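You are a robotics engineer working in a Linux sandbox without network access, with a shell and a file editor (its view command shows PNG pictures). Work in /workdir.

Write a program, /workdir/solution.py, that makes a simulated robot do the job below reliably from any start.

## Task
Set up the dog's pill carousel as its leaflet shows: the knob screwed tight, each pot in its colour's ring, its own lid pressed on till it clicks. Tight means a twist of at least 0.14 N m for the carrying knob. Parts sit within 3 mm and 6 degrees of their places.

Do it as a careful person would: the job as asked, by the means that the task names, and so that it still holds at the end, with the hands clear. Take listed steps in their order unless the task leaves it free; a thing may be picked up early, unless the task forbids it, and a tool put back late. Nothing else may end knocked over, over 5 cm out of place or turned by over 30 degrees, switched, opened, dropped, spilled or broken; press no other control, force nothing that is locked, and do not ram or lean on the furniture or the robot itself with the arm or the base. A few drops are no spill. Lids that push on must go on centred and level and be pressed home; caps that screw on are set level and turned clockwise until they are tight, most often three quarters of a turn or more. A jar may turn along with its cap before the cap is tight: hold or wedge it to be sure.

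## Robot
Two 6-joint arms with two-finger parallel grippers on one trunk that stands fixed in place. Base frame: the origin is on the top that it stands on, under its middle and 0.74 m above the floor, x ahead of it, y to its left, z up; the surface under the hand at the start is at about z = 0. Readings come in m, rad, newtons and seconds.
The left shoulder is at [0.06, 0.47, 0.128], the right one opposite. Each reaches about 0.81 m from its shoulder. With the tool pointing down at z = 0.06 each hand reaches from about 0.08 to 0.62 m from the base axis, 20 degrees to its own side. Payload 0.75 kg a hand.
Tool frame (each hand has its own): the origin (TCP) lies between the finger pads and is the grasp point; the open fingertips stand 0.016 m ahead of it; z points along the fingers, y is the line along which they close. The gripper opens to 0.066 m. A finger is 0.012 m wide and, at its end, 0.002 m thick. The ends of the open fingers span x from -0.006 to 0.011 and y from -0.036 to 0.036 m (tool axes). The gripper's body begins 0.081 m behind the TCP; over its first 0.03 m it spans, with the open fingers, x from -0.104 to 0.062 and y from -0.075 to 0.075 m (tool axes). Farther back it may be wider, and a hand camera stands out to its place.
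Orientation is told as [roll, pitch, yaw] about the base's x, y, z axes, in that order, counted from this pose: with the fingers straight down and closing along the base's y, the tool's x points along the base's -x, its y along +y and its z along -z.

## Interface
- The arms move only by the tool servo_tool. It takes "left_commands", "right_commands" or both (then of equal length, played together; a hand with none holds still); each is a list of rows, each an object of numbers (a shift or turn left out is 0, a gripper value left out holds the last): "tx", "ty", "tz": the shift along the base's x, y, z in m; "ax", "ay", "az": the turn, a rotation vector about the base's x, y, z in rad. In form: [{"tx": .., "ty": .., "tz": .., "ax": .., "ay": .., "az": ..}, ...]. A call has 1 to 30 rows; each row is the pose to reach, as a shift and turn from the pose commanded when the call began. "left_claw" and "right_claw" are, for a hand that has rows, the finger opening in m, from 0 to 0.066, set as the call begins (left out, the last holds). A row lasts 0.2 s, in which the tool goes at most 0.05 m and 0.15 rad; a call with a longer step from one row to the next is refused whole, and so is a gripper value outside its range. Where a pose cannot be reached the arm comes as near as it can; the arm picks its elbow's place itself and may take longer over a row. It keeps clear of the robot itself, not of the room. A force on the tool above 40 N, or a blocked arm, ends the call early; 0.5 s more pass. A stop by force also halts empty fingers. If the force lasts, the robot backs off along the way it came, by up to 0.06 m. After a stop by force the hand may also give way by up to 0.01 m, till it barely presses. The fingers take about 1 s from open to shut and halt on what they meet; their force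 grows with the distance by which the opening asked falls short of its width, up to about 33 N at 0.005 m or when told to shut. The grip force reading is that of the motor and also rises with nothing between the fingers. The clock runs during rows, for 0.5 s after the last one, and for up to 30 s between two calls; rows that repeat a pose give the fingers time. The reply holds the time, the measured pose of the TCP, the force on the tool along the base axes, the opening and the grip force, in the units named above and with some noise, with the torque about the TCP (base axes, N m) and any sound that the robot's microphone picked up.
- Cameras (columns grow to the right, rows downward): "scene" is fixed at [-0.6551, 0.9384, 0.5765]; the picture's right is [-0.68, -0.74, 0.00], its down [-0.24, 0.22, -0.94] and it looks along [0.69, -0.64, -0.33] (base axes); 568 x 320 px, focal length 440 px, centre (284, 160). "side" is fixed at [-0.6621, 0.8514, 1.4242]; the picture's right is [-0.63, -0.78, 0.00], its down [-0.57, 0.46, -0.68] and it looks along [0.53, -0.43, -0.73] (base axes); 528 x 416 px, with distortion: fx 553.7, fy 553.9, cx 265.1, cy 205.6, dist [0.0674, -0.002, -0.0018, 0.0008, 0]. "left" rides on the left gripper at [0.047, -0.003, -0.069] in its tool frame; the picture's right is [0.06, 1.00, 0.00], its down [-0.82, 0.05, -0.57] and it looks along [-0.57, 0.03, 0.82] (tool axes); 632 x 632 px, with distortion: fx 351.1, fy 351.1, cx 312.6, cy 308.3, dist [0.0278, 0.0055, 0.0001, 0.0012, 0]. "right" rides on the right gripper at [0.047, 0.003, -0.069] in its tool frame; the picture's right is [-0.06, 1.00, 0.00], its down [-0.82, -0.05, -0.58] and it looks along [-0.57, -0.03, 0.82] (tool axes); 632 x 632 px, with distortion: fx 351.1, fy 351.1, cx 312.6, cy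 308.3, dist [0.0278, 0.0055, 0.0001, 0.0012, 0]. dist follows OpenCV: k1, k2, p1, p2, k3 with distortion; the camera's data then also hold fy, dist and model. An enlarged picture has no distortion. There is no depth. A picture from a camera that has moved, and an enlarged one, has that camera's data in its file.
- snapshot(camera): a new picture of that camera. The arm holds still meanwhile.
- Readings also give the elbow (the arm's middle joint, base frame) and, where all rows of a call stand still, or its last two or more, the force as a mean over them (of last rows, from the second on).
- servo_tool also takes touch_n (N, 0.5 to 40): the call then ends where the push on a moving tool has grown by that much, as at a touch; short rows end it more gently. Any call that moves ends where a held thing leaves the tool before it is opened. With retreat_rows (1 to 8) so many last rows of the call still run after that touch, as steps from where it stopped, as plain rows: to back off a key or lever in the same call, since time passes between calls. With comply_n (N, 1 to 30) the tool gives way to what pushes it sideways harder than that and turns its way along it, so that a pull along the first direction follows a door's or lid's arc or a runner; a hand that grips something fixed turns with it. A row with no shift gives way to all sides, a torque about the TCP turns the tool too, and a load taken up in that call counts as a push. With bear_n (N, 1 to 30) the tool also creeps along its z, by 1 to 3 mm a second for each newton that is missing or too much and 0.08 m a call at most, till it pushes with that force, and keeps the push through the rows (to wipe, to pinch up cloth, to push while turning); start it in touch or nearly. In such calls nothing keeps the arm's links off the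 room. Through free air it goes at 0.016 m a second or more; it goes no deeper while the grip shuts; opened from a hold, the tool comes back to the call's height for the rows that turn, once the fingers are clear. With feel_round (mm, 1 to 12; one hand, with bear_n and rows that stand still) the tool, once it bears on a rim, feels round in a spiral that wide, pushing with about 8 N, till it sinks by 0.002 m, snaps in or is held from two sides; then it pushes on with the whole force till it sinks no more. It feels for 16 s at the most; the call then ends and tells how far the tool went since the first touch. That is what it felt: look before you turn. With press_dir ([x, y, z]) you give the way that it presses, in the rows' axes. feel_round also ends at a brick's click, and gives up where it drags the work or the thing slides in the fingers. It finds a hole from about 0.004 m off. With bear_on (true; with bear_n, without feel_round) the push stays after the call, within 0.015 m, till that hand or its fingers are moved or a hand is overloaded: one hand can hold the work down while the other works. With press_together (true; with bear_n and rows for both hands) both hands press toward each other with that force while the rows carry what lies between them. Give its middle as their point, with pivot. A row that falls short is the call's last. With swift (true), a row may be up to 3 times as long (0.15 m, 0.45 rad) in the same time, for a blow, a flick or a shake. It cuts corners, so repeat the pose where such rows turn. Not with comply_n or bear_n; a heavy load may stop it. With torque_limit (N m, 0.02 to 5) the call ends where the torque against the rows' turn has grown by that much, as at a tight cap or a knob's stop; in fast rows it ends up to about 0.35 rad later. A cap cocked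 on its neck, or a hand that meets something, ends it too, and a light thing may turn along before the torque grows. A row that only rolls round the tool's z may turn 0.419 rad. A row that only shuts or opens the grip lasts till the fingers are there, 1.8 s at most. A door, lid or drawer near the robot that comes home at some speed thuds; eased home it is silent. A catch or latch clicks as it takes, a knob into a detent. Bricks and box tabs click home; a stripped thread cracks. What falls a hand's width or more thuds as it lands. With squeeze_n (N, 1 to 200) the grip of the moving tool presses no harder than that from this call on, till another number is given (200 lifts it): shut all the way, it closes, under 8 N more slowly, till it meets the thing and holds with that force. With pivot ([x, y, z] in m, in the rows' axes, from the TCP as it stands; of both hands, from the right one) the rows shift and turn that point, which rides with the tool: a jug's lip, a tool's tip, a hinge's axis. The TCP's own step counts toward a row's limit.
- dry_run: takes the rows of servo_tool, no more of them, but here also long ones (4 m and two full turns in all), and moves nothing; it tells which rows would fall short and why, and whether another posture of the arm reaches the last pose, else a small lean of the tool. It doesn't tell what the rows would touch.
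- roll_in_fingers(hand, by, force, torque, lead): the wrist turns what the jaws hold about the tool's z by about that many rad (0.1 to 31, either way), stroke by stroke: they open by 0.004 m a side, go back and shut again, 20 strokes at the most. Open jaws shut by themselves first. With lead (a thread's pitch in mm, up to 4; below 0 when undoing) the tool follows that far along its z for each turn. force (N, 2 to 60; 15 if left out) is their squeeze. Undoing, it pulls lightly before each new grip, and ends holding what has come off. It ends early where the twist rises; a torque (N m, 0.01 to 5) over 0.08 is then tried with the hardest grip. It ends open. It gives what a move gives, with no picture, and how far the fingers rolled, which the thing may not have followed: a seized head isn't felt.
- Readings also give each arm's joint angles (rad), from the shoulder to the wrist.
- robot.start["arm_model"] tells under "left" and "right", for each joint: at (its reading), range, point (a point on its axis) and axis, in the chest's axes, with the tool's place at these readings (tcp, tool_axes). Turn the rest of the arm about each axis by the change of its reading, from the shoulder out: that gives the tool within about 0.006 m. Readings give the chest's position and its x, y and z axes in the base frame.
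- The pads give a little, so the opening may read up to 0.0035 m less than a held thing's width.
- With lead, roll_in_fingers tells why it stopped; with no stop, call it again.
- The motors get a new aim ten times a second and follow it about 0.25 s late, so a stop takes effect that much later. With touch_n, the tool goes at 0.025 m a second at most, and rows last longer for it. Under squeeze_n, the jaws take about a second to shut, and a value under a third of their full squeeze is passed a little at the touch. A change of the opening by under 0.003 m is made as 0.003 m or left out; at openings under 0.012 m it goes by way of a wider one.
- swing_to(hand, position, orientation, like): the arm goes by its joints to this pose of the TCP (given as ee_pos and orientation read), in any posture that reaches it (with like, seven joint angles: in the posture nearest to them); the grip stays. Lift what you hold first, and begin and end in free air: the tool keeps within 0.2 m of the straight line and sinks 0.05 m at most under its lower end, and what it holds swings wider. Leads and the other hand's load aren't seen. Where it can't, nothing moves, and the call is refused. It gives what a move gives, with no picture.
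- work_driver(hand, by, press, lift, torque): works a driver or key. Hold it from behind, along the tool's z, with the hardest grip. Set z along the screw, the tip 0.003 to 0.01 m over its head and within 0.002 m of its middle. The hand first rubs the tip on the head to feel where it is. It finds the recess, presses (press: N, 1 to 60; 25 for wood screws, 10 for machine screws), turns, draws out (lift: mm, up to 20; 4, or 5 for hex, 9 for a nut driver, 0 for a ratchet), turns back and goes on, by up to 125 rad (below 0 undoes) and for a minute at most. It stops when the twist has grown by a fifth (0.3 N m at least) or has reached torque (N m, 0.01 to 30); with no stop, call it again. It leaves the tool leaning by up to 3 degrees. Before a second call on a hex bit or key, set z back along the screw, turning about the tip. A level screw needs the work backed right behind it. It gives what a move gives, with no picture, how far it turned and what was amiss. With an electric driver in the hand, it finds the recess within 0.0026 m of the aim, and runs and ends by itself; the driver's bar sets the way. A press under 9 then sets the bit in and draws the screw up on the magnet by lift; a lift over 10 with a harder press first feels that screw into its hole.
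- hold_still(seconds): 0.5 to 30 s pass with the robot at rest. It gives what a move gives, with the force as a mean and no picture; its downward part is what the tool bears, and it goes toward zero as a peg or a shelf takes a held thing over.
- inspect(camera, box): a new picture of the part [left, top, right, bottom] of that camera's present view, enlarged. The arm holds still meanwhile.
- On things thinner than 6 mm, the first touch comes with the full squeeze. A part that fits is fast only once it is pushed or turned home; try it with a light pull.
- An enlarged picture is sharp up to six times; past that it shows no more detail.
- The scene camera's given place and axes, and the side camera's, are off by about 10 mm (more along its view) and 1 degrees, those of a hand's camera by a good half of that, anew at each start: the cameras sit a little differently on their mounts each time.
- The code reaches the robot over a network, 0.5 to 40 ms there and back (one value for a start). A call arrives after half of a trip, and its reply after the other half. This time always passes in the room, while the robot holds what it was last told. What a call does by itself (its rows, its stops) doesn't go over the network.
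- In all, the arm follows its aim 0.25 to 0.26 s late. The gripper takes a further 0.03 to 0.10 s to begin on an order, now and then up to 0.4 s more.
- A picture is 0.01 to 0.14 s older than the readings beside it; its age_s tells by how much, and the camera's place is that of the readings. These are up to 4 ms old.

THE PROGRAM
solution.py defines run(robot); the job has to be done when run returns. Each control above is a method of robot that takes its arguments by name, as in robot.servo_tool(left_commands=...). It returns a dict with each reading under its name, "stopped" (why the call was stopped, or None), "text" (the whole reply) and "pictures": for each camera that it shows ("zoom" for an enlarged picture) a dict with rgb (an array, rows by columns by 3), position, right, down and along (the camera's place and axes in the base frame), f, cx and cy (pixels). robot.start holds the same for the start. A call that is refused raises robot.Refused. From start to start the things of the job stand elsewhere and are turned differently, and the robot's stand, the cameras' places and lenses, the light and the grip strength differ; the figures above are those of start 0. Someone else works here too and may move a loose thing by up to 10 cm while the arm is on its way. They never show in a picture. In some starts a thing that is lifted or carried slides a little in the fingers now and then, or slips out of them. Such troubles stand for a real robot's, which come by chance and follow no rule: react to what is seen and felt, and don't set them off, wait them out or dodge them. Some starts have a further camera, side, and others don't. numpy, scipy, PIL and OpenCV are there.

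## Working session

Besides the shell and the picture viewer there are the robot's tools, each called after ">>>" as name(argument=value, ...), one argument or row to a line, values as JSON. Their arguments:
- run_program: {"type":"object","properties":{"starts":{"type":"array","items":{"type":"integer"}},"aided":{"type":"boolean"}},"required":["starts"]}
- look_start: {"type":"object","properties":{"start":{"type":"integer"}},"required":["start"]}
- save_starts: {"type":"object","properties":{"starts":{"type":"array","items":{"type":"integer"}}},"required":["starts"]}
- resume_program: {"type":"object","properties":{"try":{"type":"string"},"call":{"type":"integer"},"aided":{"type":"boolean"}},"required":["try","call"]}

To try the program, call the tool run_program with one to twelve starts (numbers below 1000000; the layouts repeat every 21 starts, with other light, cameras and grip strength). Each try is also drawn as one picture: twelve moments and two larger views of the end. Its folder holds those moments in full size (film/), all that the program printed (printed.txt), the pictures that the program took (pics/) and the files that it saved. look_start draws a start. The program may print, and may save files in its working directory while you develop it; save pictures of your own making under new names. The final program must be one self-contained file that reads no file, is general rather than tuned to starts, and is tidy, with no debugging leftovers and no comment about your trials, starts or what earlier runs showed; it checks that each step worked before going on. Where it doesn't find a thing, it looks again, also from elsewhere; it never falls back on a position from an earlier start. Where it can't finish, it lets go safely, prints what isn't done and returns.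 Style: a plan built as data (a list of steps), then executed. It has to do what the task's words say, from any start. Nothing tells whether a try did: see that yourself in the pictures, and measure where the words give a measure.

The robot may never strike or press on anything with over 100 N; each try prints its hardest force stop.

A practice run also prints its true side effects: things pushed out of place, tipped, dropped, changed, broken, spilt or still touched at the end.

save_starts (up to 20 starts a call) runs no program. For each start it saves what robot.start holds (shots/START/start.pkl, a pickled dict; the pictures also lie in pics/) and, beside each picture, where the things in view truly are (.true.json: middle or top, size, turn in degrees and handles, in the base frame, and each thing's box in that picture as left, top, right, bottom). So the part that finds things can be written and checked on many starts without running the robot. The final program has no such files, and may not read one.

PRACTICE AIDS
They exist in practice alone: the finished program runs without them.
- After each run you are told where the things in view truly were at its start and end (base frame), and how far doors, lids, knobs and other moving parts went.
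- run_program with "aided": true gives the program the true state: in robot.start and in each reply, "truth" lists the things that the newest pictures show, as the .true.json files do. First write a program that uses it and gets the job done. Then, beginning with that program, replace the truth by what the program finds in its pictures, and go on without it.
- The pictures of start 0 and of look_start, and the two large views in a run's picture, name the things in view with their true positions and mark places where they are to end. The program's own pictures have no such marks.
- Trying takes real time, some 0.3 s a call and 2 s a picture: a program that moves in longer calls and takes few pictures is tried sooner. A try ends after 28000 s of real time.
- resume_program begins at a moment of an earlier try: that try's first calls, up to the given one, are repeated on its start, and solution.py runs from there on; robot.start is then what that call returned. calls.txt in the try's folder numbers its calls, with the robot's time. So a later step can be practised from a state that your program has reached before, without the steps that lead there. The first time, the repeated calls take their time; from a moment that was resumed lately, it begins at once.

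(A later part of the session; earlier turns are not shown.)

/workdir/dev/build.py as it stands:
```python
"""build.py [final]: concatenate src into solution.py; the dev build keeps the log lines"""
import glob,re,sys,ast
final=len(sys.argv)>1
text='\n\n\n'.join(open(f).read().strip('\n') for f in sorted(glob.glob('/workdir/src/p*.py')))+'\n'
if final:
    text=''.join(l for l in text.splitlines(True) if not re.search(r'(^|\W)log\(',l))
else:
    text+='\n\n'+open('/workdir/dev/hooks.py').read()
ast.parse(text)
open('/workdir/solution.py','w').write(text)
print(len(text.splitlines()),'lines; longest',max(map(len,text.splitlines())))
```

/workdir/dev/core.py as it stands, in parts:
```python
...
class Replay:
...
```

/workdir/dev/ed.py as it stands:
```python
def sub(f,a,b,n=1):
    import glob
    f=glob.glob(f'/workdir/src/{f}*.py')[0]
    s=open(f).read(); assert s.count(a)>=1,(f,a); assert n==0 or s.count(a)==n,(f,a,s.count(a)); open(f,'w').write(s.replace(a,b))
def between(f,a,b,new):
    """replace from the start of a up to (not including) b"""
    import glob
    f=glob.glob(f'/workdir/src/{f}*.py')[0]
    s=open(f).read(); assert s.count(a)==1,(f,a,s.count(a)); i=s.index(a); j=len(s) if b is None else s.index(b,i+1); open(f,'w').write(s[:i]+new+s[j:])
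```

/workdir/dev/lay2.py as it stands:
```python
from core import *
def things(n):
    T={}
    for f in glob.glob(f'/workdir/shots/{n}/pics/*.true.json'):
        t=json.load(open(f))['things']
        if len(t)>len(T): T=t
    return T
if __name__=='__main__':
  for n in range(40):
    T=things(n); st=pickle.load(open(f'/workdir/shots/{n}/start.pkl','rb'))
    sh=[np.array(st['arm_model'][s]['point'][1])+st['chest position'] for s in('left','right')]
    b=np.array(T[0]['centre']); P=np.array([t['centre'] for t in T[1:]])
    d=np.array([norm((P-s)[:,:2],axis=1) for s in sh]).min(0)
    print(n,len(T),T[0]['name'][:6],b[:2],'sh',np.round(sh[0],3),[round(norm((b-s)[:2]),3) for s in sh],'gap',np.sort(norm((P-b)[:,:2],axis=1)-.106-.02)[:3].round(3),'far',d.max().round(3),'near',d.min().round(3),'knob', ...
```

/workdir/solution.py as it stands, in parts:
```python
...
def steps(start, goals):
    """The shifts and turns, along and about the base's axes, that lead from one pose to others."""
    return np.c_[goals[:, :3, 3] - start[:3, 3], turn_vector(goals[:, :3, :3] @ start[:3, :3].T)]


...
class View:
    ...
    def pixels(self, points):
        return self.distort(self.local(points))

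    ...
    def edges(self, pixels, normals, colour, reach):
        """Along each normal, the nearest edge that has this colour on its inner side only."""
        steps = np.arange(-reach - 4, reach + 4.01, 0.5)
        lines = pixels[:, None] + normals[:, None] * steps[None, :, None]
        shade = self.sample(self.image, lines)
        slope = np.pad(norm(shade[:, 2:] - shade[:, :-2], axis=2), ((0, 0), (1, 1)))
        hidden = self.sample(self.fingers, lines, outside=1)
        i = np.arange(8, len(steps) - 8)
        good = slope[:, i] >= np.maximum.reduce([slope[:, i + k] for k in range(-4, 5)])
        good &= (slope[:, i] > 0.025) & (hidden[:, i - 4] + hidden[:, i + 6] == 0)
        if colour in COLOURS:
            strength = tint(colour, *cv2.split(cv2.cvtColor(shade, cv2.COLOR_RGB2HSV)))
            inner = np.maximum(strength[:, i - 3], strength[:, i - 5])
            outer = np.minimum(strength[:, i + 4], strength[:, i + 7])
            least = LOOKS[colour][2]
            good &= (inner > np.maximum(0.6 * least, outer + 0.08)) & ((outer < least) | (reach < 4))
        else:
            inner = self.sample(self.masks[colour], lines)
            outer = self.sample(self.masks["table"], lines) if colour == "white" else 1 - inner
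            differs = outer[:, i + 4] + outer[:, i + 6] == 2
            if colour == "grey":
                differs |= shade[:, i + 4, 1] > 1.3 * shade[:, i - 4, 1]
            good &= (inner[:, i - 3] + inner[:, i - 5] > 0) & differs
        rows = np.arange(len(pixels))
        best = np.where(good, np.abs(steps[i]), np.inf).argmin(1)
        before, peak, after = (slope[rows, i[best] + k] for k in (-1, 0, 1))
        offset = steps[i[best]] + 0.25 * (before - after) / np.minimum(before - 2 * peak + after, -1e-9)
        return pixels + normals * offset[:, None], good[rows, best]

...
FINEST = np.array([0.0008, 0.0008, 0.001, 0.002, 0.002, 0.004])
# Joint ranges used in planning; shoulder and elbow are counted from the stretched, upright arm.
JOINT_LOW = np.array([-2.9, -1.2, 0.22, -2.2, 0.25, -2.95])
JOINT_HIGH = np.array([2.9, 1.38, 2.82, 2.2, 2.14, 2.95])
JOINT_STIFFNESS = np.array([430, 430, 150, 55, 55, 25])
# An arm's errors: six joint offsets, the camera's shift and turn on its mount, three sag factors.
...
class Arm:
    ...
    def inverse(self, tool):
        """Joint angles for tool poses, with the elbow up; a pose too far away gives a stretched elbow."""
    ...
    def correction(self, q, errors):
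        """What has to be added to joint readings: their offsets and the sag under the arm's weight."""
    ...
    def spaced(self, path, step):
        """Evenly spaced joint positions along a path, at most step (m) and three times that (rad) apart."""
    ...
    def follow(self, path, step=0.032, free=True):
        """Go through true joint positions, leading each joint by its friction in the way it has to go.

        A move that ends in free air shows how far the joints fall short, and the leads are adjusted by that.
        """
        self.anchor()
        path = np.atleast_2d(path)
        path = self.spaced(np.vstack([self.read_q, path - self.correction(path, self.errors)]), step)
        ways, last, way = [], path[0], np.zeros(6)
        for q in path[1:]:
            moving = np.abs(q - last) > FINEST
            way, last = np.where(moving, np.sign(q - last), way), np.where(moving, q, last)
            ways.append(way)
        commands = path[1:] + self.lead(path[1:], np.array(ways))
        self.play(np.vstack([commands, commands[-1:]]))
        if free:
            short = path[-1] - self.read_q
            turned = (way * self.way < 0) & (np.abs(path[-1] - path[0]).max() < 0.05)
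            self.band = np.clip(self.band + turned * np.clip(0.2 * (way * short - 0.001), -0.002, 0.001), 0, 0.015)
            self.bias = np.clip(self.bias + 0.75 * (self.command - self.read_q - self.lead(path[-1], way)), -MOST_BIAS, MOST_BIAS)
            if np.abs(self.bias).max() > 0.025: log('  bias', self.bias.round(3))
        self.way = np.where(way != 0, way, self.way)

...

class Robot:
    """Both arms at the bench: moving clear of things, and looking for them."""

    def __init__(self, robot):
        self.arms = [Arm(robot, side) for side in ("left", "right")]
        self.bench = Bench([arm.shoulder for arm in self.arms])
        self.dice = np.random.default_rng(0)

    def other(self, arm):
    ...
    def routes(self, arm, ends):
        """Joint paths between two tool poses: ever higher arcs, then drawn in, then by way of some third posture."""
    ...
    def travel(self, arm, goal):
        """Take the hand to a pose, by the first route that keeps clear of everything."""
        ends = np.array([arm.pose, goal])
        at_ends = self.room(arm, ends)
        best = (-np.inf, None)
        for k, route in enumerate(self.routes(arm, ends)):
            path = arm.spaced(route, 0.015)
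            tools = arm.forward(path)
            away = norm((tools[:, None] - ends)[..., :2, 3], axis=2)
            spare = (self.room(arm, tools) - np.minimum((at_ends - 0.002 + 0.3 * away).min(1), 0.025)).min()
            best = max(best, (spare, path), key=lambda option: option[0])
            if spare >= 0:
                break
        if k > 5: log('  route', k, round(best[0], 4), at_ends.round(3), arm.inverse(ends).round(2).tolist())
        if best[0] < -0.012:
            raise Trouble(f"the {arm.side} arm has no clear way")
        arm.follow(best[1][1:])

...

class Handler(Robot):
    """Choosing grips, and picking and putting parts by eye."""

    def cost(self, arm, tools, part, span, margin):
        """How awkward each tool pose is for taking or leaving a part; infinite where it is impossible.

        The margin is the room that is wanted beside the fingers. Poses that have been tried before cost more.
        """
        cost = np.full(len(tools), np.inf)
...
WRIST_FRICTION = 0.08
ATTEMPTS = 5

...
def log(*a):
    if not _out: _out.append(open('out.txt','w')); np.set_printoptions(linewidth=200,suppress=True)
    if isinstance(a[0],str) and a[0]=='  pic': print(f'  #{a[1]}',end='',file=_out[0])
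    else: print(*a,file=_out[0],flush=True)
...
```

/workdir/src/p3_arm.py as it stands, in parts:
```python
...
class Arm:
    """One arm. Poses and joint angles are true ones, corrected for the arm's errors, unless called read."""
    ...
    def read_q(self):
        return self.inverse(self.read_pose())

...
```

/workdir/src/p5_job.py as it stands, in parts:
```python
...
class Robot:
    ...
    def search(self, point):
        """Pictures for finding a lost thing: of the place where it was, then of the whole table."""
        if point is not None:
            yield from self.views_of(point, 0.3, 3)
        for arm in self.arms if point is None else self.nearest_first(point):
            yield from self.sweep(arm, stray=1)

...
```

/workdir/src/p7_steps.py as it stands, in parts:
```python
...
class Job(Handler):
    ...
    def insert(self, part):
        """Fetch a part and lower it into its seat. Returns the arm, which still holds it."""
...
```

```bash
cd /workdir/dev && cat core.py | head -60; cat mock.py | head -150
```

```text
import glob,pickle,time,os
_log=[None]
def log(*a):
    if os.path.basename(os.getcwd()) in('dev','workdir'): print(*a); return
    if _log[0] is None: _log[0]=open('out.txt','w')
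    print(*a,file=_log[0],flush=True)
for _f in sorted(glob.glob('/workdir/src/p*.py')): exec(compile(open(_f).read(),_f,'exec'))
_log0=log; exec(open('/workdir/dev/hooks.py').read())
if os.path.basename(os.getcwd()) in('dev','workdir'): log=_log0; _calls[0]=-1
np.set_printoptions(linewidth=200,suppress=True)
import json
def loadpic(f):
    p=json.load(open(f[:-4]+'.json')); p['rgb']=cv2.imread(f)[:,:,::-1].copy(); return p
class Replay:
    def __init__(s,n): s.start=pickle.load(open(f'/workdir/shots/{n}/start.pkl','rb')) if os.path.exists(f'/workdir/shots/{n}') else None
    def snapshot(s,camera): return {'pictures':{camera:s.pic}}
def overlay(v,solids,col=(0,255,255),im=None,k=1):
    if im is None: im=cv2.resize((v.image*255).astype(np.uint8),None,fx=k,fy=k,interpolation=cv2.INTER_CUBIC)
    for s in solids:
        p,_=v.outline(s)
        if len(p): cv2.polylines(im,[((v.pixels(p)*k+(k-1)/2)*16).round().astype(np.int32)],True,col,1,cv2.LINE_AA,4)
    return im
def states(run):
    out=[]
    with open(f'/workdir/runs/{run}/states.pkl','rb') as f:
        while True:
            try: out.append(pickle.load(f))
            except Exception: return out
def startof(run): return int(run.split('start')[1].split('_')[0])
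def job_at(run,s):
    R=Job(Replay(startof(run) if startof(run)<100 else startof(run)%21)); _restore(R,s)
    return R
def picfile(run,call):
    import pp
    return next(f for n,t,f in pp.pics(run)[1] if n==call)
def replay(run,call):
    """(job, arm, view) as they were at the picture of that call"""
    n,side,s=next(x for x in states(run) if x[0]==call and x[1] in('left','right'))
    R=job_at(run,s); arm=R.arms[side=='right']; arm.robot.pic=loadpic(picfile(run,call))
    return R,arm,arm.look()
def rep(arm,tag=''):
    r=arm.reply; s=arm.side
    log(' ',tag,'t',r['clock'],'p',(arm.pose[:3,3]*1000).round(1),'F',r[s+'_contact_force'],'M',r[s+'_moment'],'w',arm.width,r['stopped'],r.get('heard'))
def resumed(robot,run,call):
    """rebuild the controller at a resumed moment (a STEP line's call number)"""
    s=[x for x in states(run) if x[0]==call][-1][2]
    R=job_at(run,s); _calls[0]=0; _jobs[:]=[R]
    for a in R.arms: a.robot=_Counted(robot); a.reply=robot.start if a.side+'_ee_pos' in robot.start else a.reply
    return R
"""mock.py START [fault rate] [seed]: run the plan on a crude kinematic stand-in, to shake out Python errors"""
import sys
from core import *
from lay2 import things
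RGB=dict(red=(200,30,30),orange=(225,105,25),yellow=(220,190,40),green=(40,150,60),blue=(40,90,200),purple=(120,55,180),pink=(225,125,175),white=(222,222,218),grey=(100,102,106))
class Mock:
    class Refused(Exception): pass
    def __init__(s,n,rate=0,seed=0):
        s.start=pickle.load(open(f'/workdir/shots/{n}/start.pkl','rb')); T=things(n); s.rate=rate; s.rng=np.random.default_rng(seed)
        s.k={a:Arm(s,a) for a in('left','right')}; s.B=B=Bench([a.shoulder for a in s.k.values()])
        B.base=pose(np.array(T[0]['centre'])*[1,1,0],about(2,np.radians(T[0]['yaw'])))
        for p,t in zip(B.parts.values(),T[1:]):
            c=np.array(t['centre']); p.pose=pose(c*[1,1,0]) if p.kind!='knob' else lying('knob',c,np.radians(t['yaw']))
        s.h={a:dict(cmd=k.read_pose(),at=k.read_pose(),w=OPEN,held=None,F=0.,M=0.) for a,k in s.k.items()}; s.clock=0; s.heard=None
    def reply(s,stopped=None):
        r=dict(stopped=stopped,clock=round(s.clock,1),text='')
        if s.heard: r['heard']=s.heard; s.heard=None
        for a,h in s.h.items():
            r[a+'_ee_pos']=h['at'][:3,3].round(4).tolist(); r[a+'_orientation']=Rotation.from_matrix(h['at'][:3,:3]@FINGERS_DOWN).as_euler('xyz').round(4).tolist()
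            r[a+'_grip_width']=h['w']; r[a+'_contact_force']=[0,0,round(h['F'],1)]; r[a+'_moment']=[0,0,h['M']]; r[a+'_joint angles']=[0]*7
        return r
    def floor(s,p):
        B=s.B; seat=B.base@p.seat; off=norm((p.pose-seat)[:2,3])
        if tilt(p.pose)<.2 and off<.003: return seat[2,3]+dict(pot=0,lid=0 if p.clicked else .002,knob=p.lift if p.seated else .0073)[p.kind],True
        if tilt(p.pose)<.2 and off<.03: return seat[2,3]+ENTRY[p.kind],False
        return resting(p.kind,p.pose)[2,3],False
    def go(s,a,T):
        h=s.h[a]; h['cmd']=T; p=h['held']; push=0; before=h['at']
        k=s.k[a]; q=k.inverse(T); lv=.306*np.sin(q[1])+.25*np.sin(q[1]+q[2]); q=q+[0,.044*lv,.011*np.sin(q[1]+q[2]),0,0,0]; fr=np.array([.004,.024*lv,.006,.001,.001,.003]); h['q']=q=np.clip(h.get('q',q),q-fr,q+fr); T=k.forward(q)
        J=(steps(T,k.forward(q+1e-5*np.eye(6)))/1e-5)[:,2] if k.reaches(T) else np.ones(6); give=J/JOINT_STIFFNESS; K=1/(J@give)
        if p:
            z,on=s.floor(p); inside=on and p.pose[2,3]<(s.B.base@p.seat)[2,3]+ENTRY[p.kind]-.001; was=p.pose
            p.pose=T@h['rel']
            if inside and p.pose[2,3]<(s.B.base@p.seat)[2,3]+ENTRY[p.kind]:
                p.pose=pose(np.r_[was[:2,3],p.pose[2,3]],swing(p.pose[:3,2],UP)@p.pose[:3,:3]); T=p.pose@inv(h['rel'])
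            z,on=s.floor(p)
            if p.kind=='knob' and on and p.pose[2,3]<z+.001:
                d=-turn_vector(T[:3,:3]@before[:3,:3].T)[2]
                if not p.seated: p.lift=.0073
                p.seated=True
                if d>1e-4:
                    p.lift-=d*PITCH/6.283; h['M']=.08+max(0,-p.lift)/PITCH*6.283*3; z=BASE_TOP+p.lift
            push=max(z-p.pose[2,3],0)
            if p.kind=='lid' and on and push*K>17 and not p.clicked: p.clicked=True; s.heard='snap'; push-=.002
        elif h['w']<.01:
            tip=placed(T,TIP[None])[0]
            for q in s.B.parts.values():
                if q.kind=='lid' and norm((tip-q.middle)[:2])<.02:
                    push=max(q.pose[2,3]+HEIGHT['lid']-tip[2],0)
                    if q.seated and not q.clicked and push*K>17: q.clicked=True; q.lift=0; s.heard='snap'; s.B.move_base(s.B.base); push-=.002
            for c in COLOURS:
                d=(tip-(s.B.base@ring_pose(c))[:3,3])*[1,1,0]
                if tip[2]<RING_TOP and .012<norm(d)<.03 and s.inring==c: s.B.move_base(pose(d-.012*unit(d))@s.B.base)
                elif tip[2]<RING_TOP and norm(d)<.012: s.inring=c
        h['at']=raised(T,push); h['F']=push*K
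        if p: p.pose=h['at']@h['rel']
    inring=None
    def claw(s,a,w):
        h=s.h[a]; p=h['held']
        if p and w>h['w']+.002:
            z,on=s.floor(p); h['held']=None; h['M']=0; h['F']=0
            if on and p.pose[2,3]<z+.004:
                p.seated=True; p.lift=max(z-(s.B.base@p.seat)[2,3],0); s.B.move_base(s.B.base)
            else: p.seated=False; p.pose=resting(p.kind,p.pose)
        if w<h['w'] and not h['held']:
            for p in s.B.parts.values():
                pad=placed(inv(p.pose)@h['at'],PAD[None])[0]
                if norm(pad[:2])<.012 and -.004<pad[2]<HEIGHT[p.kind]+.002:
                    span=HOLDS['shaft' if p.kind=='knob' and pad[2]<.052 else p.kind][1]
                    if w<span<h['w']+.002:
                        h['held']=p; h['rel']=inv(h['at'])@p.pose; w=span-.0015
                        if p.kind!='knob': p.seated=False
                        break
        h['w']=w
    def fault(s,a,far):
        h=s.h[a]; p=h['held']; g=s.rng
        if not far or g.random()>s.rate: return
        if p and not p.seated:
            if g.random()<.5:
                h['rel']=pose([g.normal(0,.002),0,g.uniform(0,.003)])@h['rel']; log('\n>>> slide',p)
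            else:
                m=p.middle+np.r_[g.normal(0,.01,2),0]
                for _ in range(200):
                    if min(distance_to(x,m*[1,1,0]+UP*.01) for x in s.B.solids([p]))>(.05 if p.kind=='knob' else .032): break
                    m=m+np.r_[g.normal(0,.02,2),0]
                how=g.choice(['up','side','over']) if p.kind!='knob' else 'side'
                if how=='side' and p.kind=='lid' or how=='over' and p.kind=='lid': how='up'
                p.pose=resting(p.kind,centred(p.kind,m,np.eye(3) if how=='up' else FINGERS_DOWN)) if how!='side' else lying(p.kind,m,g.uniform(0,6.3))
                h['held']=None; h['w']=0.; s.heard='thud'; log('\n>>> drop',p,how,m.round(3))
        elif g.random()<.25:
            loose=[q for q in s.B.parts.values() if not q.seated and all(x['held'] is not q for x in s.h.values())]
            q=loose[g.integers(len(loose))] if loose and g.random()<.8 else None
            for _ in range(100):
                d=about(2,g.uniform(0,6.3))@[g.uniform(.03,.09),0,0]
                if q is None:
                    c=s.B.base[:3,3]+d
                    if all(distance_to(x,c+UP*.01)>.115 for x in s.B.loose()) and .25<c[0]<.46: s.B.move_base(pose(d)@s.B.base@pose(rotation=about(2,g.normal(0,.3)))); log('\n>>> base moved',d.round(3)); break
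                elif min(distance_to(x,q.middle+d) for x in s.B.solids([q])+s.B.fixtures)>(.06 if q.kind=='knob' else .04) and .08<(q.middle+d)[0]<.52: q.pose=pose(d)@q.pose; log('\n>>> moved',q,d.round(3)); break
    def servo_tool(s,left_commands=None,right_commands=None,left_claw=None,right_claw=None,torque_limit=None,bear_n=None,**o):
        a='left' if left_commands else 'right'; rows=left_commands or right_commands; h=s.h[a]; T0=h['cmd']
        R=np.array([[r[k] for k in ROW_KEYS] for r in rows]); assert 1<=len(R)<=30 and np.isfinite(R).all()
        Ts=pose(T0[:3,3]+R[:,:3],turn(R[:,3:])@T0[:3,:3]); d=untwist(inv(np.r_[T0[None],Ts[:-1]])@Ts)
        if norm(d[:,:3],axis=1).max()>.05 or (norm(d[:,3:],axis=1)>np.where(norm(d[:,3:5],axis=1)<.003,.419,.15)).any(): raise s.Refused(f'long row {d.round(3)}')
        w=left_claw if a=='left' else right_claw
        if w is not None: assert 0<=w<=.066; s.claw(a,w)
        M0=h['M']
        for i,T in enumerate(Ts):
            s.clock+=.2; s.go(a,T)
            if i==5: s.fault(a,norm(R[-1,:3])>.08)
            if torque_limit and h['M']-M0>torque_limit: return s.reply('the torque grew')
        if bear_n:
            for _ in range(80):
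                if h['F']<bear_n: s.go(a,raised(h['cmd'],-.001))
            h['cmd']=h['at']
        s.clock+=.5
        return s.reply()
    def swing_to(s,hand,position,orientation,like):
        s.go(hand,pose(position,Rotation.from_euler('xyz',orientation).as_matrix()@FINGERS_DOWN)); return s.reply()
    def snapshot(s,camera):
        p=dict(s.start['pictures'][camera]); C=s.h[camera]['at']@s.k[camera].mount
        p.update(position=C[:3,3],right=C[:3,0],down=C[:3,1],along=C[:3,2]); v=View.__new__(View); v.pose=C
        v.focal=np.array([p['f'],p['fy']]); v.centre=np.array([p['cx'],p['cy']]); v.distortion=np.array(p['dist'])
        im=np.full((1264,1264,3),(190,190,195),np.uint8); eye=C[:3,3]
        def fill(pts,c):
            l=v.local(pts); l=l[l[:,2]>.01]
            if len(l)>2: cv2.fillConvexPoly(im,cv2.convexHull(((v.distort(l)*2+.5)*8).round().astype(np.int32)),[int(x) for x in c],cv2.LINE_8,3)
        for x in np.arange(-.3,.65,.05):
            for y in np.arange(-1,1,.05): fill(np.array([[x+i,y+j,0] for i in(0,.051) for j in(0,.051)]),(175,125,80))
        B=s.B; fill(placed(B.base,rim_points(DISC,120)),RGB['white']); items=[]
        for c in COLOURS: items.append((B.base@ring_pose(c),0,'ring',c,None))
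        for q in B.parts.values(): items.append((q.pose,dict(pot=1,lid=2,knob=1)[q.kind],q.kind,q.colour,q))
        held=[h['held'] for h in s.h.values()]
        for T,o,kind,c,q in sorted(items,key=lambda i:(i[1]>0,i[4] in held and i[4] is not None and i[0][2,3]>.07,-round(norm((i[0][:3,3]-eye)[:2]),2),i[1])):
            col=np.array(RGB[c])
            if kind=='ring': fill(placed(T,rim_points(RING,60)),col*.8); fill(placed(T,rim_points([(RING_TOP,.0218)],60)),col); fill(placed(T,rim_points([(RING_TOP,.0185)],60)),col*.5); continue
            face=(eye-T[:3,3])@T[:3,2]>HEIGHT[kind]/2
            for pr in SHAPES[kind]:
                if kind=='pot' and q.seated: pr=[(.012,.018)]+pr[2:]
                fill(placed(T,rim_points(pr,60)),col*dict(pot=.92,lid=1.05,knob=1)[kind])
            if kind!='knob' and (kind=='pot')==face: fill(placed(T,rim_points([(HEIGHT[kind]*face,.015)],60)),col*.45)
        for side in(1,-1): fill(placed(s.h[camera]['at'],finger_points(s.h[camera]['w'],side,np.linspace(.016,-.081,12))),(12,12,12))
        p['rgb']=cv2.resize(im,(632,632),interpolation=cv2.INTER_AREA); s.last=p['rgb']
        return dict(s.reply(),pictures={camera:p})
if __name__=='__main__':
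    a=sys.argv; M=Mock(int(a[1]),float(a[2]) if len(a)>2 else 0,int(a[3]) if len(a)>3 else 0); t0=time.time()
    import core; core.log=log=lambda *x: None if isinstance(x[0],str) and x[0]=='  pic' else print(*x,flush=True)
    core._run(M)
    print('RESULT',a[1:],[str(p) for p in M.B.parts.values() if not(p.seated and p.lift<.001)],round(M.clock),round(time.time()-t0))
```

```bash
cd /workdir/dev && python - <<'E'
from core import *
r=Replay(0)
for side in('left','right'):
    a=Arm(r,side); m=r.start['arm_model'][side]
    at=np.array(m['at'])[[0,1,3,4,5,6]]; rg=np.array(m['range'])[[0,1,3,4,5,6]]
    print(a.read_q.round(3),at.round(3)); print((rg+(a.read_q-at)[:,None]).round(3).tolist())
E
```

```text
[-0.003  0.141  1.292  0.002  1.728 -0.004] [ 0.003 -0.056  1.489 -0.002  1.729  0.005]
[[-3.061, 3.048], [-1.619, 1.418], [-0.161, 2.91], [-3.05, 3.058], [-1.834, 2.198], [-3.063, 3.046]]
[ 0.64   0.022  1.395 -0.     1.744  0.637] [ 0.64  -0.174  1.591  0.     1.744  0.635]
[[-3.054, 3.055], [-1.619, 1.418], [-0.161, 2.911], [-3.055, 3.054], [-1.833, 2.199], [-3.052, 3.056]]
```

```bash
cd /workdir && for r in 021_start26 021_start27 029_start31 030_start55; do echo == $r; grep -B6 -A6 "TROUBLE.*left the tool" runs/$r/out.txt | cut -c1-200; done
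```

```text
== 021_start26
  refit 0.89 125 [-0.   0.1  0.1  0.7  0.2 -0. ]
  refit 0.93 175 [0.1 0.  0.3 0.1 0.2 0. ]
  at grip [-0.5  0.3  0.3  1.5 -4.7  0.1]
  refit 0.97 122 [ 0.7 -0.6 -0.3  0.2  0.7  0. ]
  held 0.98 0.98 122 [ 0.  -0.  -0.1 -0.4 -1.3 -0. ] 0.0412
  !! right 950.4 None stopped in row 5 (right hand): the held thing left the tool; the commanded pose is now the measured one
TROUBLE press the blue lid on the right arm was stopped: stopped in row 5 (right hand): the held thing left the tool; the commanded pose is now the measured one 950.4
  found base [0.33  0.019 0.   ] 0.42
  found the blue lid [ 0.34  -0.204  0.006] 0.93
  ideal left 0.47
the blue lid direct right 1.0 lean 0.08 at [ 0.34  -0.204  0.006] to [0.279 0.048 0.064] q [[0.76, 0.55, 1.63, 0.01, 1.04, 0.06], [1.15, 0.98, 0.71, 0.06, 1.4, 2.28]] t 978.4
  refit 0.95 129 [ 0.8  0.4  0.1  0.3  0.2 -0. ]
  refit 0.92 175 [-1.  -0.3 -0.4  0.2  0.8  0. ]
== 021_start27
  refit 0.75 114 [ 0.4 -0.2 -0.9  2.2 -3.1 -0. ]
  refit 0.89 164 [ 0.2  0.2 -0.9 -0.7 -2.4  0. ]
  at grip [-0.4 -1.   0.5  3.9  0.3  1.9]
  refit 0.76 111 [ 0.1  1.   0.3 -0.3  2.6 -0. ]
  held 0.84 0.87 111 [-0.1 -0.1  0.2 -2.4 12.6 -0. ] 0.0292
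  !! right 236.6 None stopped in row 5 (right hand): the held thing left the tool; the commanded pose is now the measured one
TROUBLE set the knob on its stud the right arm was stopped: stopped in row 5 (right hand): the held thing left the tool; the commanded pose is now the measured one 236.6
  found base [ 0.323 -0.064 -0.   ] 0.77
  found the knob [0.127 0.057 0.017] 0.89
the knob relay left 0.12 lean -1.0 at [0.127 0.057 0.017] to [ 0.088 -0.057  0.072] q [[-1.71, 0.39, 2.01, 0.99, 0.61, 1.36], [-1.19, 0.9, 1.15, -1.04, 1.34, 2.0]] t 249.2
  refit 0.96 226 [ 1.  -1.9  0.  -4.   1.7 -0. ]
  refit 0.74 261 [ 0.5 -0.2 -0.5  1.5 -0.2  0. ]
  at grip [-0.2  0.6  0.3  0.8 -1.7  3.9]
== 029_start31
the knob direct right 0.0 lean 0.0 at [ 0.381 -0.422  0.039] to [ 0.217 -0.06   0.097] q [[0.15, 0.22, 1.88, 0.0, 1.05, -0.02], [1.21, 0.53, 1.36, 0.0, 1.25, 0.06]] t 254.6
  #111  refit 0.8 120 [ 0.6  0.  -0.6  1.9 -1.  -0. ]
  #114  refit 0.9 171 [ 0.2  0.4 -0.8  1.6  0.2 -0. ]
  at grip [ 0.5 -0.4 -0.5 -1.4 -1.1  1.9] 0.062
  #117  refit 0.93 116 [ 0.2 -1.4  0.1  2.4 -0.5 -0. ]
  !! right 264.6 None stopped in row 4 (right hand): the held thing left the tool; the commanded pose is now the measured one [ 0.14  0.19  1.83  0.04  1.11 -0.01]
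TROUBLE screw the knob tight the right arm was stopped: stopped in row 4 (right hand): the held thing left the tool; the commanded pose is now the measured one 264.6 
STEP screw the knob tight 118
  #124  found base [ 0.217 -0.059  0.   ] 0.76
  #126  found the knob [ 0.38  -0.423  0.039] [-0. -0.  1.] 0.66
  ideal right 0.0
the knob direct right 0.0 lean 0.0 at [ 0.38  -0.423  0.039] to [ 0.217 -0.059  0.097] q [[0.14, 0.21, 1.89, 0.0, 1.05, 0.32], [1.2, 0.53, 1.36, 0.0, 1.25, -0.29]] t 276.8
  #129  refit 0.88 121 [ 0.4  0.2 -0.8  1.5 -1.6 -0. ]
== 030_start55
    settle [ 0.5 -0.1  0.2] 0.5
  #89  refit 0.78 275 [-0.4  0.2 -0.2  0.1  0.9 -0. ]
    settle [ 0.2  0.2 -0.4] 0.5
  at grip [-0.4 -0.   0.2 -1.9 -1.5  2.5] 0.042
  #92  refit 0.87 134 [  0.2  -0.2   0.3 -12.3   0.2  -0. ]
  !! right 200.6 None stopped in row 4 (right hand): the held thing left the tool; the commanded pose is now the measured one [ 0.57  0.12  2.24 -0.34  1.32 -0.36]
TROUBLE screw the knob tight the right arm was stopped: stopped in row 4 (right hand): the held thing left the tool; the commanded pose is now the measured one 200.6 
STEP screw the knob tight 93
  anchor False None [ 0.4 -2.   4.4  1.  -2.3 -0.6]
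  anchor False None [-0.4  0.1 -0.7  0.8  0.8 -0.7]
  #99  found base [ 0.204 -0.119 -0.   ] 0.81
  #101  found the knob [ 0.213 -0.448  0.017] [-0.37 -0.93 -0.04] 0.8
  ideal right 0.0
```

```bash
cd /workdir && python - <<'E'
import glob,re,numpy as np
for f in sorted(glob.glob('runs/0[23]*/out.txt')):
    t=open(f).read()
    m=re.search(r'\[ ?([-\d.]+) +([-\d.]+) +[-\d.]+ *\] \[\(.*\nSTEP have the base within reach \d+\n(.*?)STEP screw',t,re.S)
    m0=re.search(r'\[ ?([-\d.]+) +([-\d.]+) +[-\d.]+ *\] \[\(\'the red pot',t)
    seg=t.split('STEP have the base within reach')[-1].split('STEP screw')[0] if 'have the base' in t else ''
    if m0:
        b=np.array([float(m0[1]),float(m0[2])]); d=min(np.hypot(b[0]-.06,b[1]-s) for s in(.47,-.47))
        print(f.split('/')[1],b,round(d,3),re.findall(r'found base (\[.*?\])',seg))
E
python - <<'E'
import sys; sys.path.insert(0,'/workdir/dev')
import os; os.chdir('/workdir/dev')
from lay2 import things
import numpy as np
for n in range(21):
    try:
        c=things(n)[0]['centre']; print(n,c,round(min(np.hypot(c[0]-.06,c[1]-s) for s in(.47,-.47)),3))
    except Exception as e: print(n,e)
E
```

```text
021_start22 [ 0.2388 -0.1407] 0.375 []
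021_start23 [ 0.3181 -0.1603] 0.403 []
021_start24 [ 0.33   -0.0698] 0.483 []
021_start26 [0.3315 0.0173] 0.528 []
021_start27 [ 0.3231 -0.0642] 0.484 []
029_start23 [ 0.3179 -0.1602] 0.403 []
029_start24 [ 0.3299 -0.0696] 0.483 []
029_start30 [0.2622 0.0104] 0.502 []
029_start31 [ 0.2169 -0.0598] 0.439 []
029_start34 [ 0.2059 -0.1181] 0.381 []
029_start37 [ 0.3759 -0.0687] 0.511 []
029_start39 [ 0.4434 -0.0489] 0.569 ['[ 0.424 -0.092 -0.   ]']
029_start41 [ 0.4286 -0.0572] 0.553 []
030_start44 [ 0.3182 -0.1604] 0.403 []
030_start45 [ 0.33   -0.0699] 0.483 []
030_start50 [ 0.223  -0.0686] 0.433 []
030_start51 [0.3573 0.0173] 0.542 []
030_start52 [ 0.2182 -0.0591] 0.44 []
030_start53 [ 0.2172 -0.0753] 0.425 []
030_start55 [ 0.2045 -0.1191] 0.379 []
030_start57 [ 0.3396 -0.0444] 0.509 []
030_start58 [ 0.3762 -0.0685] 0.511 []
030_start60 [ 0.4437 -0.0486] 0.57 ['[ 0.424 -0.071  0.   ]']
030_start62 [ 0.4281 -0.0575] 0.553 []
033_start63 [ 0.2755 -0.104 ] 0.425 []
033_start64 [ 0.2389 -0.1406] 0.375 []
033_start67 [ 0.336  -0.0688] 0.487 []
033_start68 [0.331 0.017] 0.528 []
033_start69 [ 0.3234 -0.0642] 0.484 []
033_start70 [ 0.2556 -0.0495] 0.464 []
033_start71 [ 0.2221 -0.0684] 0.433 []
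033_start72 [0.3577 0.0175] 0.542 []
033_start76 [ 0.2049 -0.1191] 0.38 []
033_start78 [ 0.3395 -0.0439] 0.51 []
033_start79 [ 0.3763 -0.069 ] 0.511 []
033_start83 [ 0.4283 -0.0571] 0.553 []
0 [0.252, -0.151, 0.016] 0.372
1 [0.235, -0.142, 0.016] 0.372
2 [0.318, -0.156, 0.016] 0.406
3 [0.328, -0.071, 0.016] 0.481
4 [0.338, -0.072, 0.016] 0.485
5 [0.334, 0.019, 0.016] 0.528
6 [0.323, -0.066, 0.016] 0.482
7 [0.253, -0.05, 0.016] 0.462
8 [0.225, -0.07, 0.016] 0.433
9 [0.363, 0.016, 0.016] 0.546
10 [0.221, -0.055, 0.016] 0.445
11 [0.221, -0.077, 0.016] 0.425
12 [0.283, -0.072, 0.016] 0.456
13 [0.2, -0.12, 0.016] 0.377
14 [0.182, -0.095, 0.016] 0.394
15 [0.341, -0.046, 0.016] 0.509
16 [0.378, -0.073, 0.016] 0.509
17 [0.252, -0.083, 0.016] 0.432
18 [0.443, -0.054, 0.016] 0.565
19 [0.174, -0.022, 0.016] 0.462
20 [0.43, -0.061, 0.016] 0.552
```

```bash
cd /workdir/dev && python - <<'E'
from ed import *
sub('p3','''# Joint ranges used in planning; shoulder and elbow are counted from the stretched, upright arm.
JOINT_LOW = np.array([-2.9, -1.2, 0.22, -2.2, 0.25, -2.95])
JOINT_HIGH = np.array([2.9, 1.38, 2.82, 2.2, 2.14, 2.95])
''','''# Joint ranges used in planning, and the angles that no path may pass.
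# Shoulder and elbow are counted from the stretched, upright arm.
JOINT_LOW = np.array([-2.9, -1.2, 0.22, -2.2, 0.25, -2.95])
JOINT_HIGH = np.array([2.9, 1.38, 2.82, 2.2, 2.14, 2.95])
JOINT_END = np.array([3.0, 1.4, 2.88, 3.0, 2.165, 3.0])
''')
sub('p3','''        path = np.atleast_2d(path)
        path = self.spaced(np.vstack([self.read_q, path - self.correction(path, self.errors)]), step)
''','''        path = np.clip(path - self.correction(path, self.errors), -JOINT_END, JOINT_END)
        path = self.spaced(np.vstack([self.read_q, path]), step)
''')
sub('p5','for k, route in enumerate(self.routes(arm, ends)):','for route in self.routes(arm, ends):')
sub('p5','''        if k > 5: log('  route', k, round(best[0], 4), at_ends.round(3), arm.inverse(ends).round(2).tolist())
''','''        if best[0] < 0: log('  route', round(best[0], 4), at_ends.round(3), arm.inverse(ends).round(2).tolist())
''')
sub('p7','ATTEMPTS = 5','ATTEMPTS = 6')
sub('p2','''        steps = np.arange(-reach - 4, reach + 4.01, 0.5)
        lines = pixels[:, None] + normals[:, None] * steps[None, :, None]''','''        paces = np.arange(-reach - 4, reach + 4.01, 0.5)
        lines = pixels[:, None] + normals[:, None] * paces[None, :, None]''')
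sub('p2','len(steps) - 8','len(paces) - 8')
sub('p2','np.abs(steps[i])','np.abs(paces[i])')
sub('p2','offset = steps[i[best]]','offset = paces[i[best]]')
sub('p5','class Robot:','class Explorer:')
sub('p6','class Handler(Robot):','class Handler(Explorer):')
E
grep -n "Robot(" *.py | head; cd /workdir && python dev/build.py final && python - <<'E'
import ast,re
src=open('/workdir/solution.py').read(); t=ast.parse(src)
names=set()
for n in ast.walk(t):
    if isinstance(n,(ast.FunctionDef,ast.ClassDef)): names.add(n.name)
for n in t.body:
    if isinstance(n,ast.Assign):
        for x in ast.walk(n.targets[0]):
            if isinstance(x,ast.Name): names.add(x.id)
    if isinstance(n,(ast.Import,ast.ImportFrom)):
        for a in n.names: names.add(a.asname or a.name)
for k in sorted(names):
    if len(re.findall(r'\b'+k+r'\b',src))<2: print('unused',k)
for f in ast.walk(t):
    if isinstance(f,ast.FunctionDef):
        st={x.id for x in ast.walk(f) if isinstance(x,ast.Name) and isinstance(x.ctx,ast.Store)}|{a.arg for a in f.args.args}
        ld={x.id for x in ast.walk(f) if isinstance(x,ast.Name) and isinstance(x.ctx,ast.Load)}
        if st-ld-{'_'}: print(f.name,st-ld-{'_'})
attrs={x.attr for x in ast.walk(t) if isinstance(x,ast.Attribute) and isinstance(x.ctx,ast.Store)}-{x.attr for x in ast.walk(t) if isinstance(x,ast.Attribute) and isinstance(x.ctx,ast.Load)}
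print(attrs)
for i,l in enumerate(src.splitlines(),1):
    if len(l)>120: print(i,len(l),l.strip()[:170])
E
python -m pyflakes solution.py 2>&1 | head -3; python -m pycodestyle --version 2>&1 | head -1; python -m black --version 2>&1 | head -1
```

```text
stiff1.py:2:R=Robot(Replay(0)); a=R.arms[1]
1809 lines; longest 131
unused __str__
unused wrap
links {'self'}
calibrate {'misfit'}
note {'misfit'}
{'size'}
217 131 return np.vstack([finger_points(opening, side, TIP[2] - up, np.minimum(0.06 * up + 1.6 * up ** 2, 0.008)) for side in (1, -1)])
353 121 pairs, count, votes = [(np.zeros((0, 3)), np.zeros((0, 2)), np.zeros((0, 2)), np.zeros(0), np.zeros(0))], 0, 1e-9
473 121 ERROR_DOUBT = np.r_[0.025, 0.012, 0.015, 0.04, 0.04, 0.04, 0.004, 0.004, 0.008, 0.008, 0.008, 0.008, 0.008, 0.004, 0.003]
508 124 return pose(self.shoulder + sum(link[..., 2] * size for link, size in zip((upper, fore, tool), self.lengths)), tool)
653 130 self.bias = np.clip(self.bias + 0.75 * (self.command - self.read_q - self.lead(path[-1], way)), -MOST_BIAS, MOST_BIAS)
673 121 self.note(self.robot.swing_to(hand=self.side, position=goal[:3, 3].tolist(), orientation=angles.tolist(),
881 125 self.fixtures += [Solid(foot, [(0, 0.105), (0.02, 0.105)], None), Solid(foot, [(0, 0.065), (0.16, 0.065)], None)]
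904 121 """Patches of the part's colour that belong neither to the robot or the carousel, nor to a part just made out."""
1081 124 for azimuth, radius, height, lean in SWEEP + stray * self.dice.uniform(-1, 1, SWEEP.shape) * [0.3, 0.03, 0.02, 0.2]:
1144 121 if not (note(arm.look()) or any(map(note, self.sweep(arm))) or any(map(note, self.sweep(arm, stray=1)))):
1257 122 repeated = sum(norm(steps(earlier, tools) / np.repeat([0.015, 0.3], 3), axis=1) < 1 for earlier in part.tried)
1293 122 """The arm and the tool pose from which the part's seat is easiest to work on: in a grip, or with shut fingers."""
1557 122 """How a seated pot or lid lies against its place, along and about its axes; None if the picture does not tell."""
1562 122 askew = max((view.fit(part.solids(), raised(part.pose, lift), [0.004] * 3 + [0.15, 0.15, 1e-4], 0.008, others)
1692 122 """Press on a lid with the shut fingertips, at its high side if it is tilted, until it clicks. Returns the arm."""
python3.13: No module named pyflakes
python3.13: No module named pycodestyle
python3.13: No module named black
```

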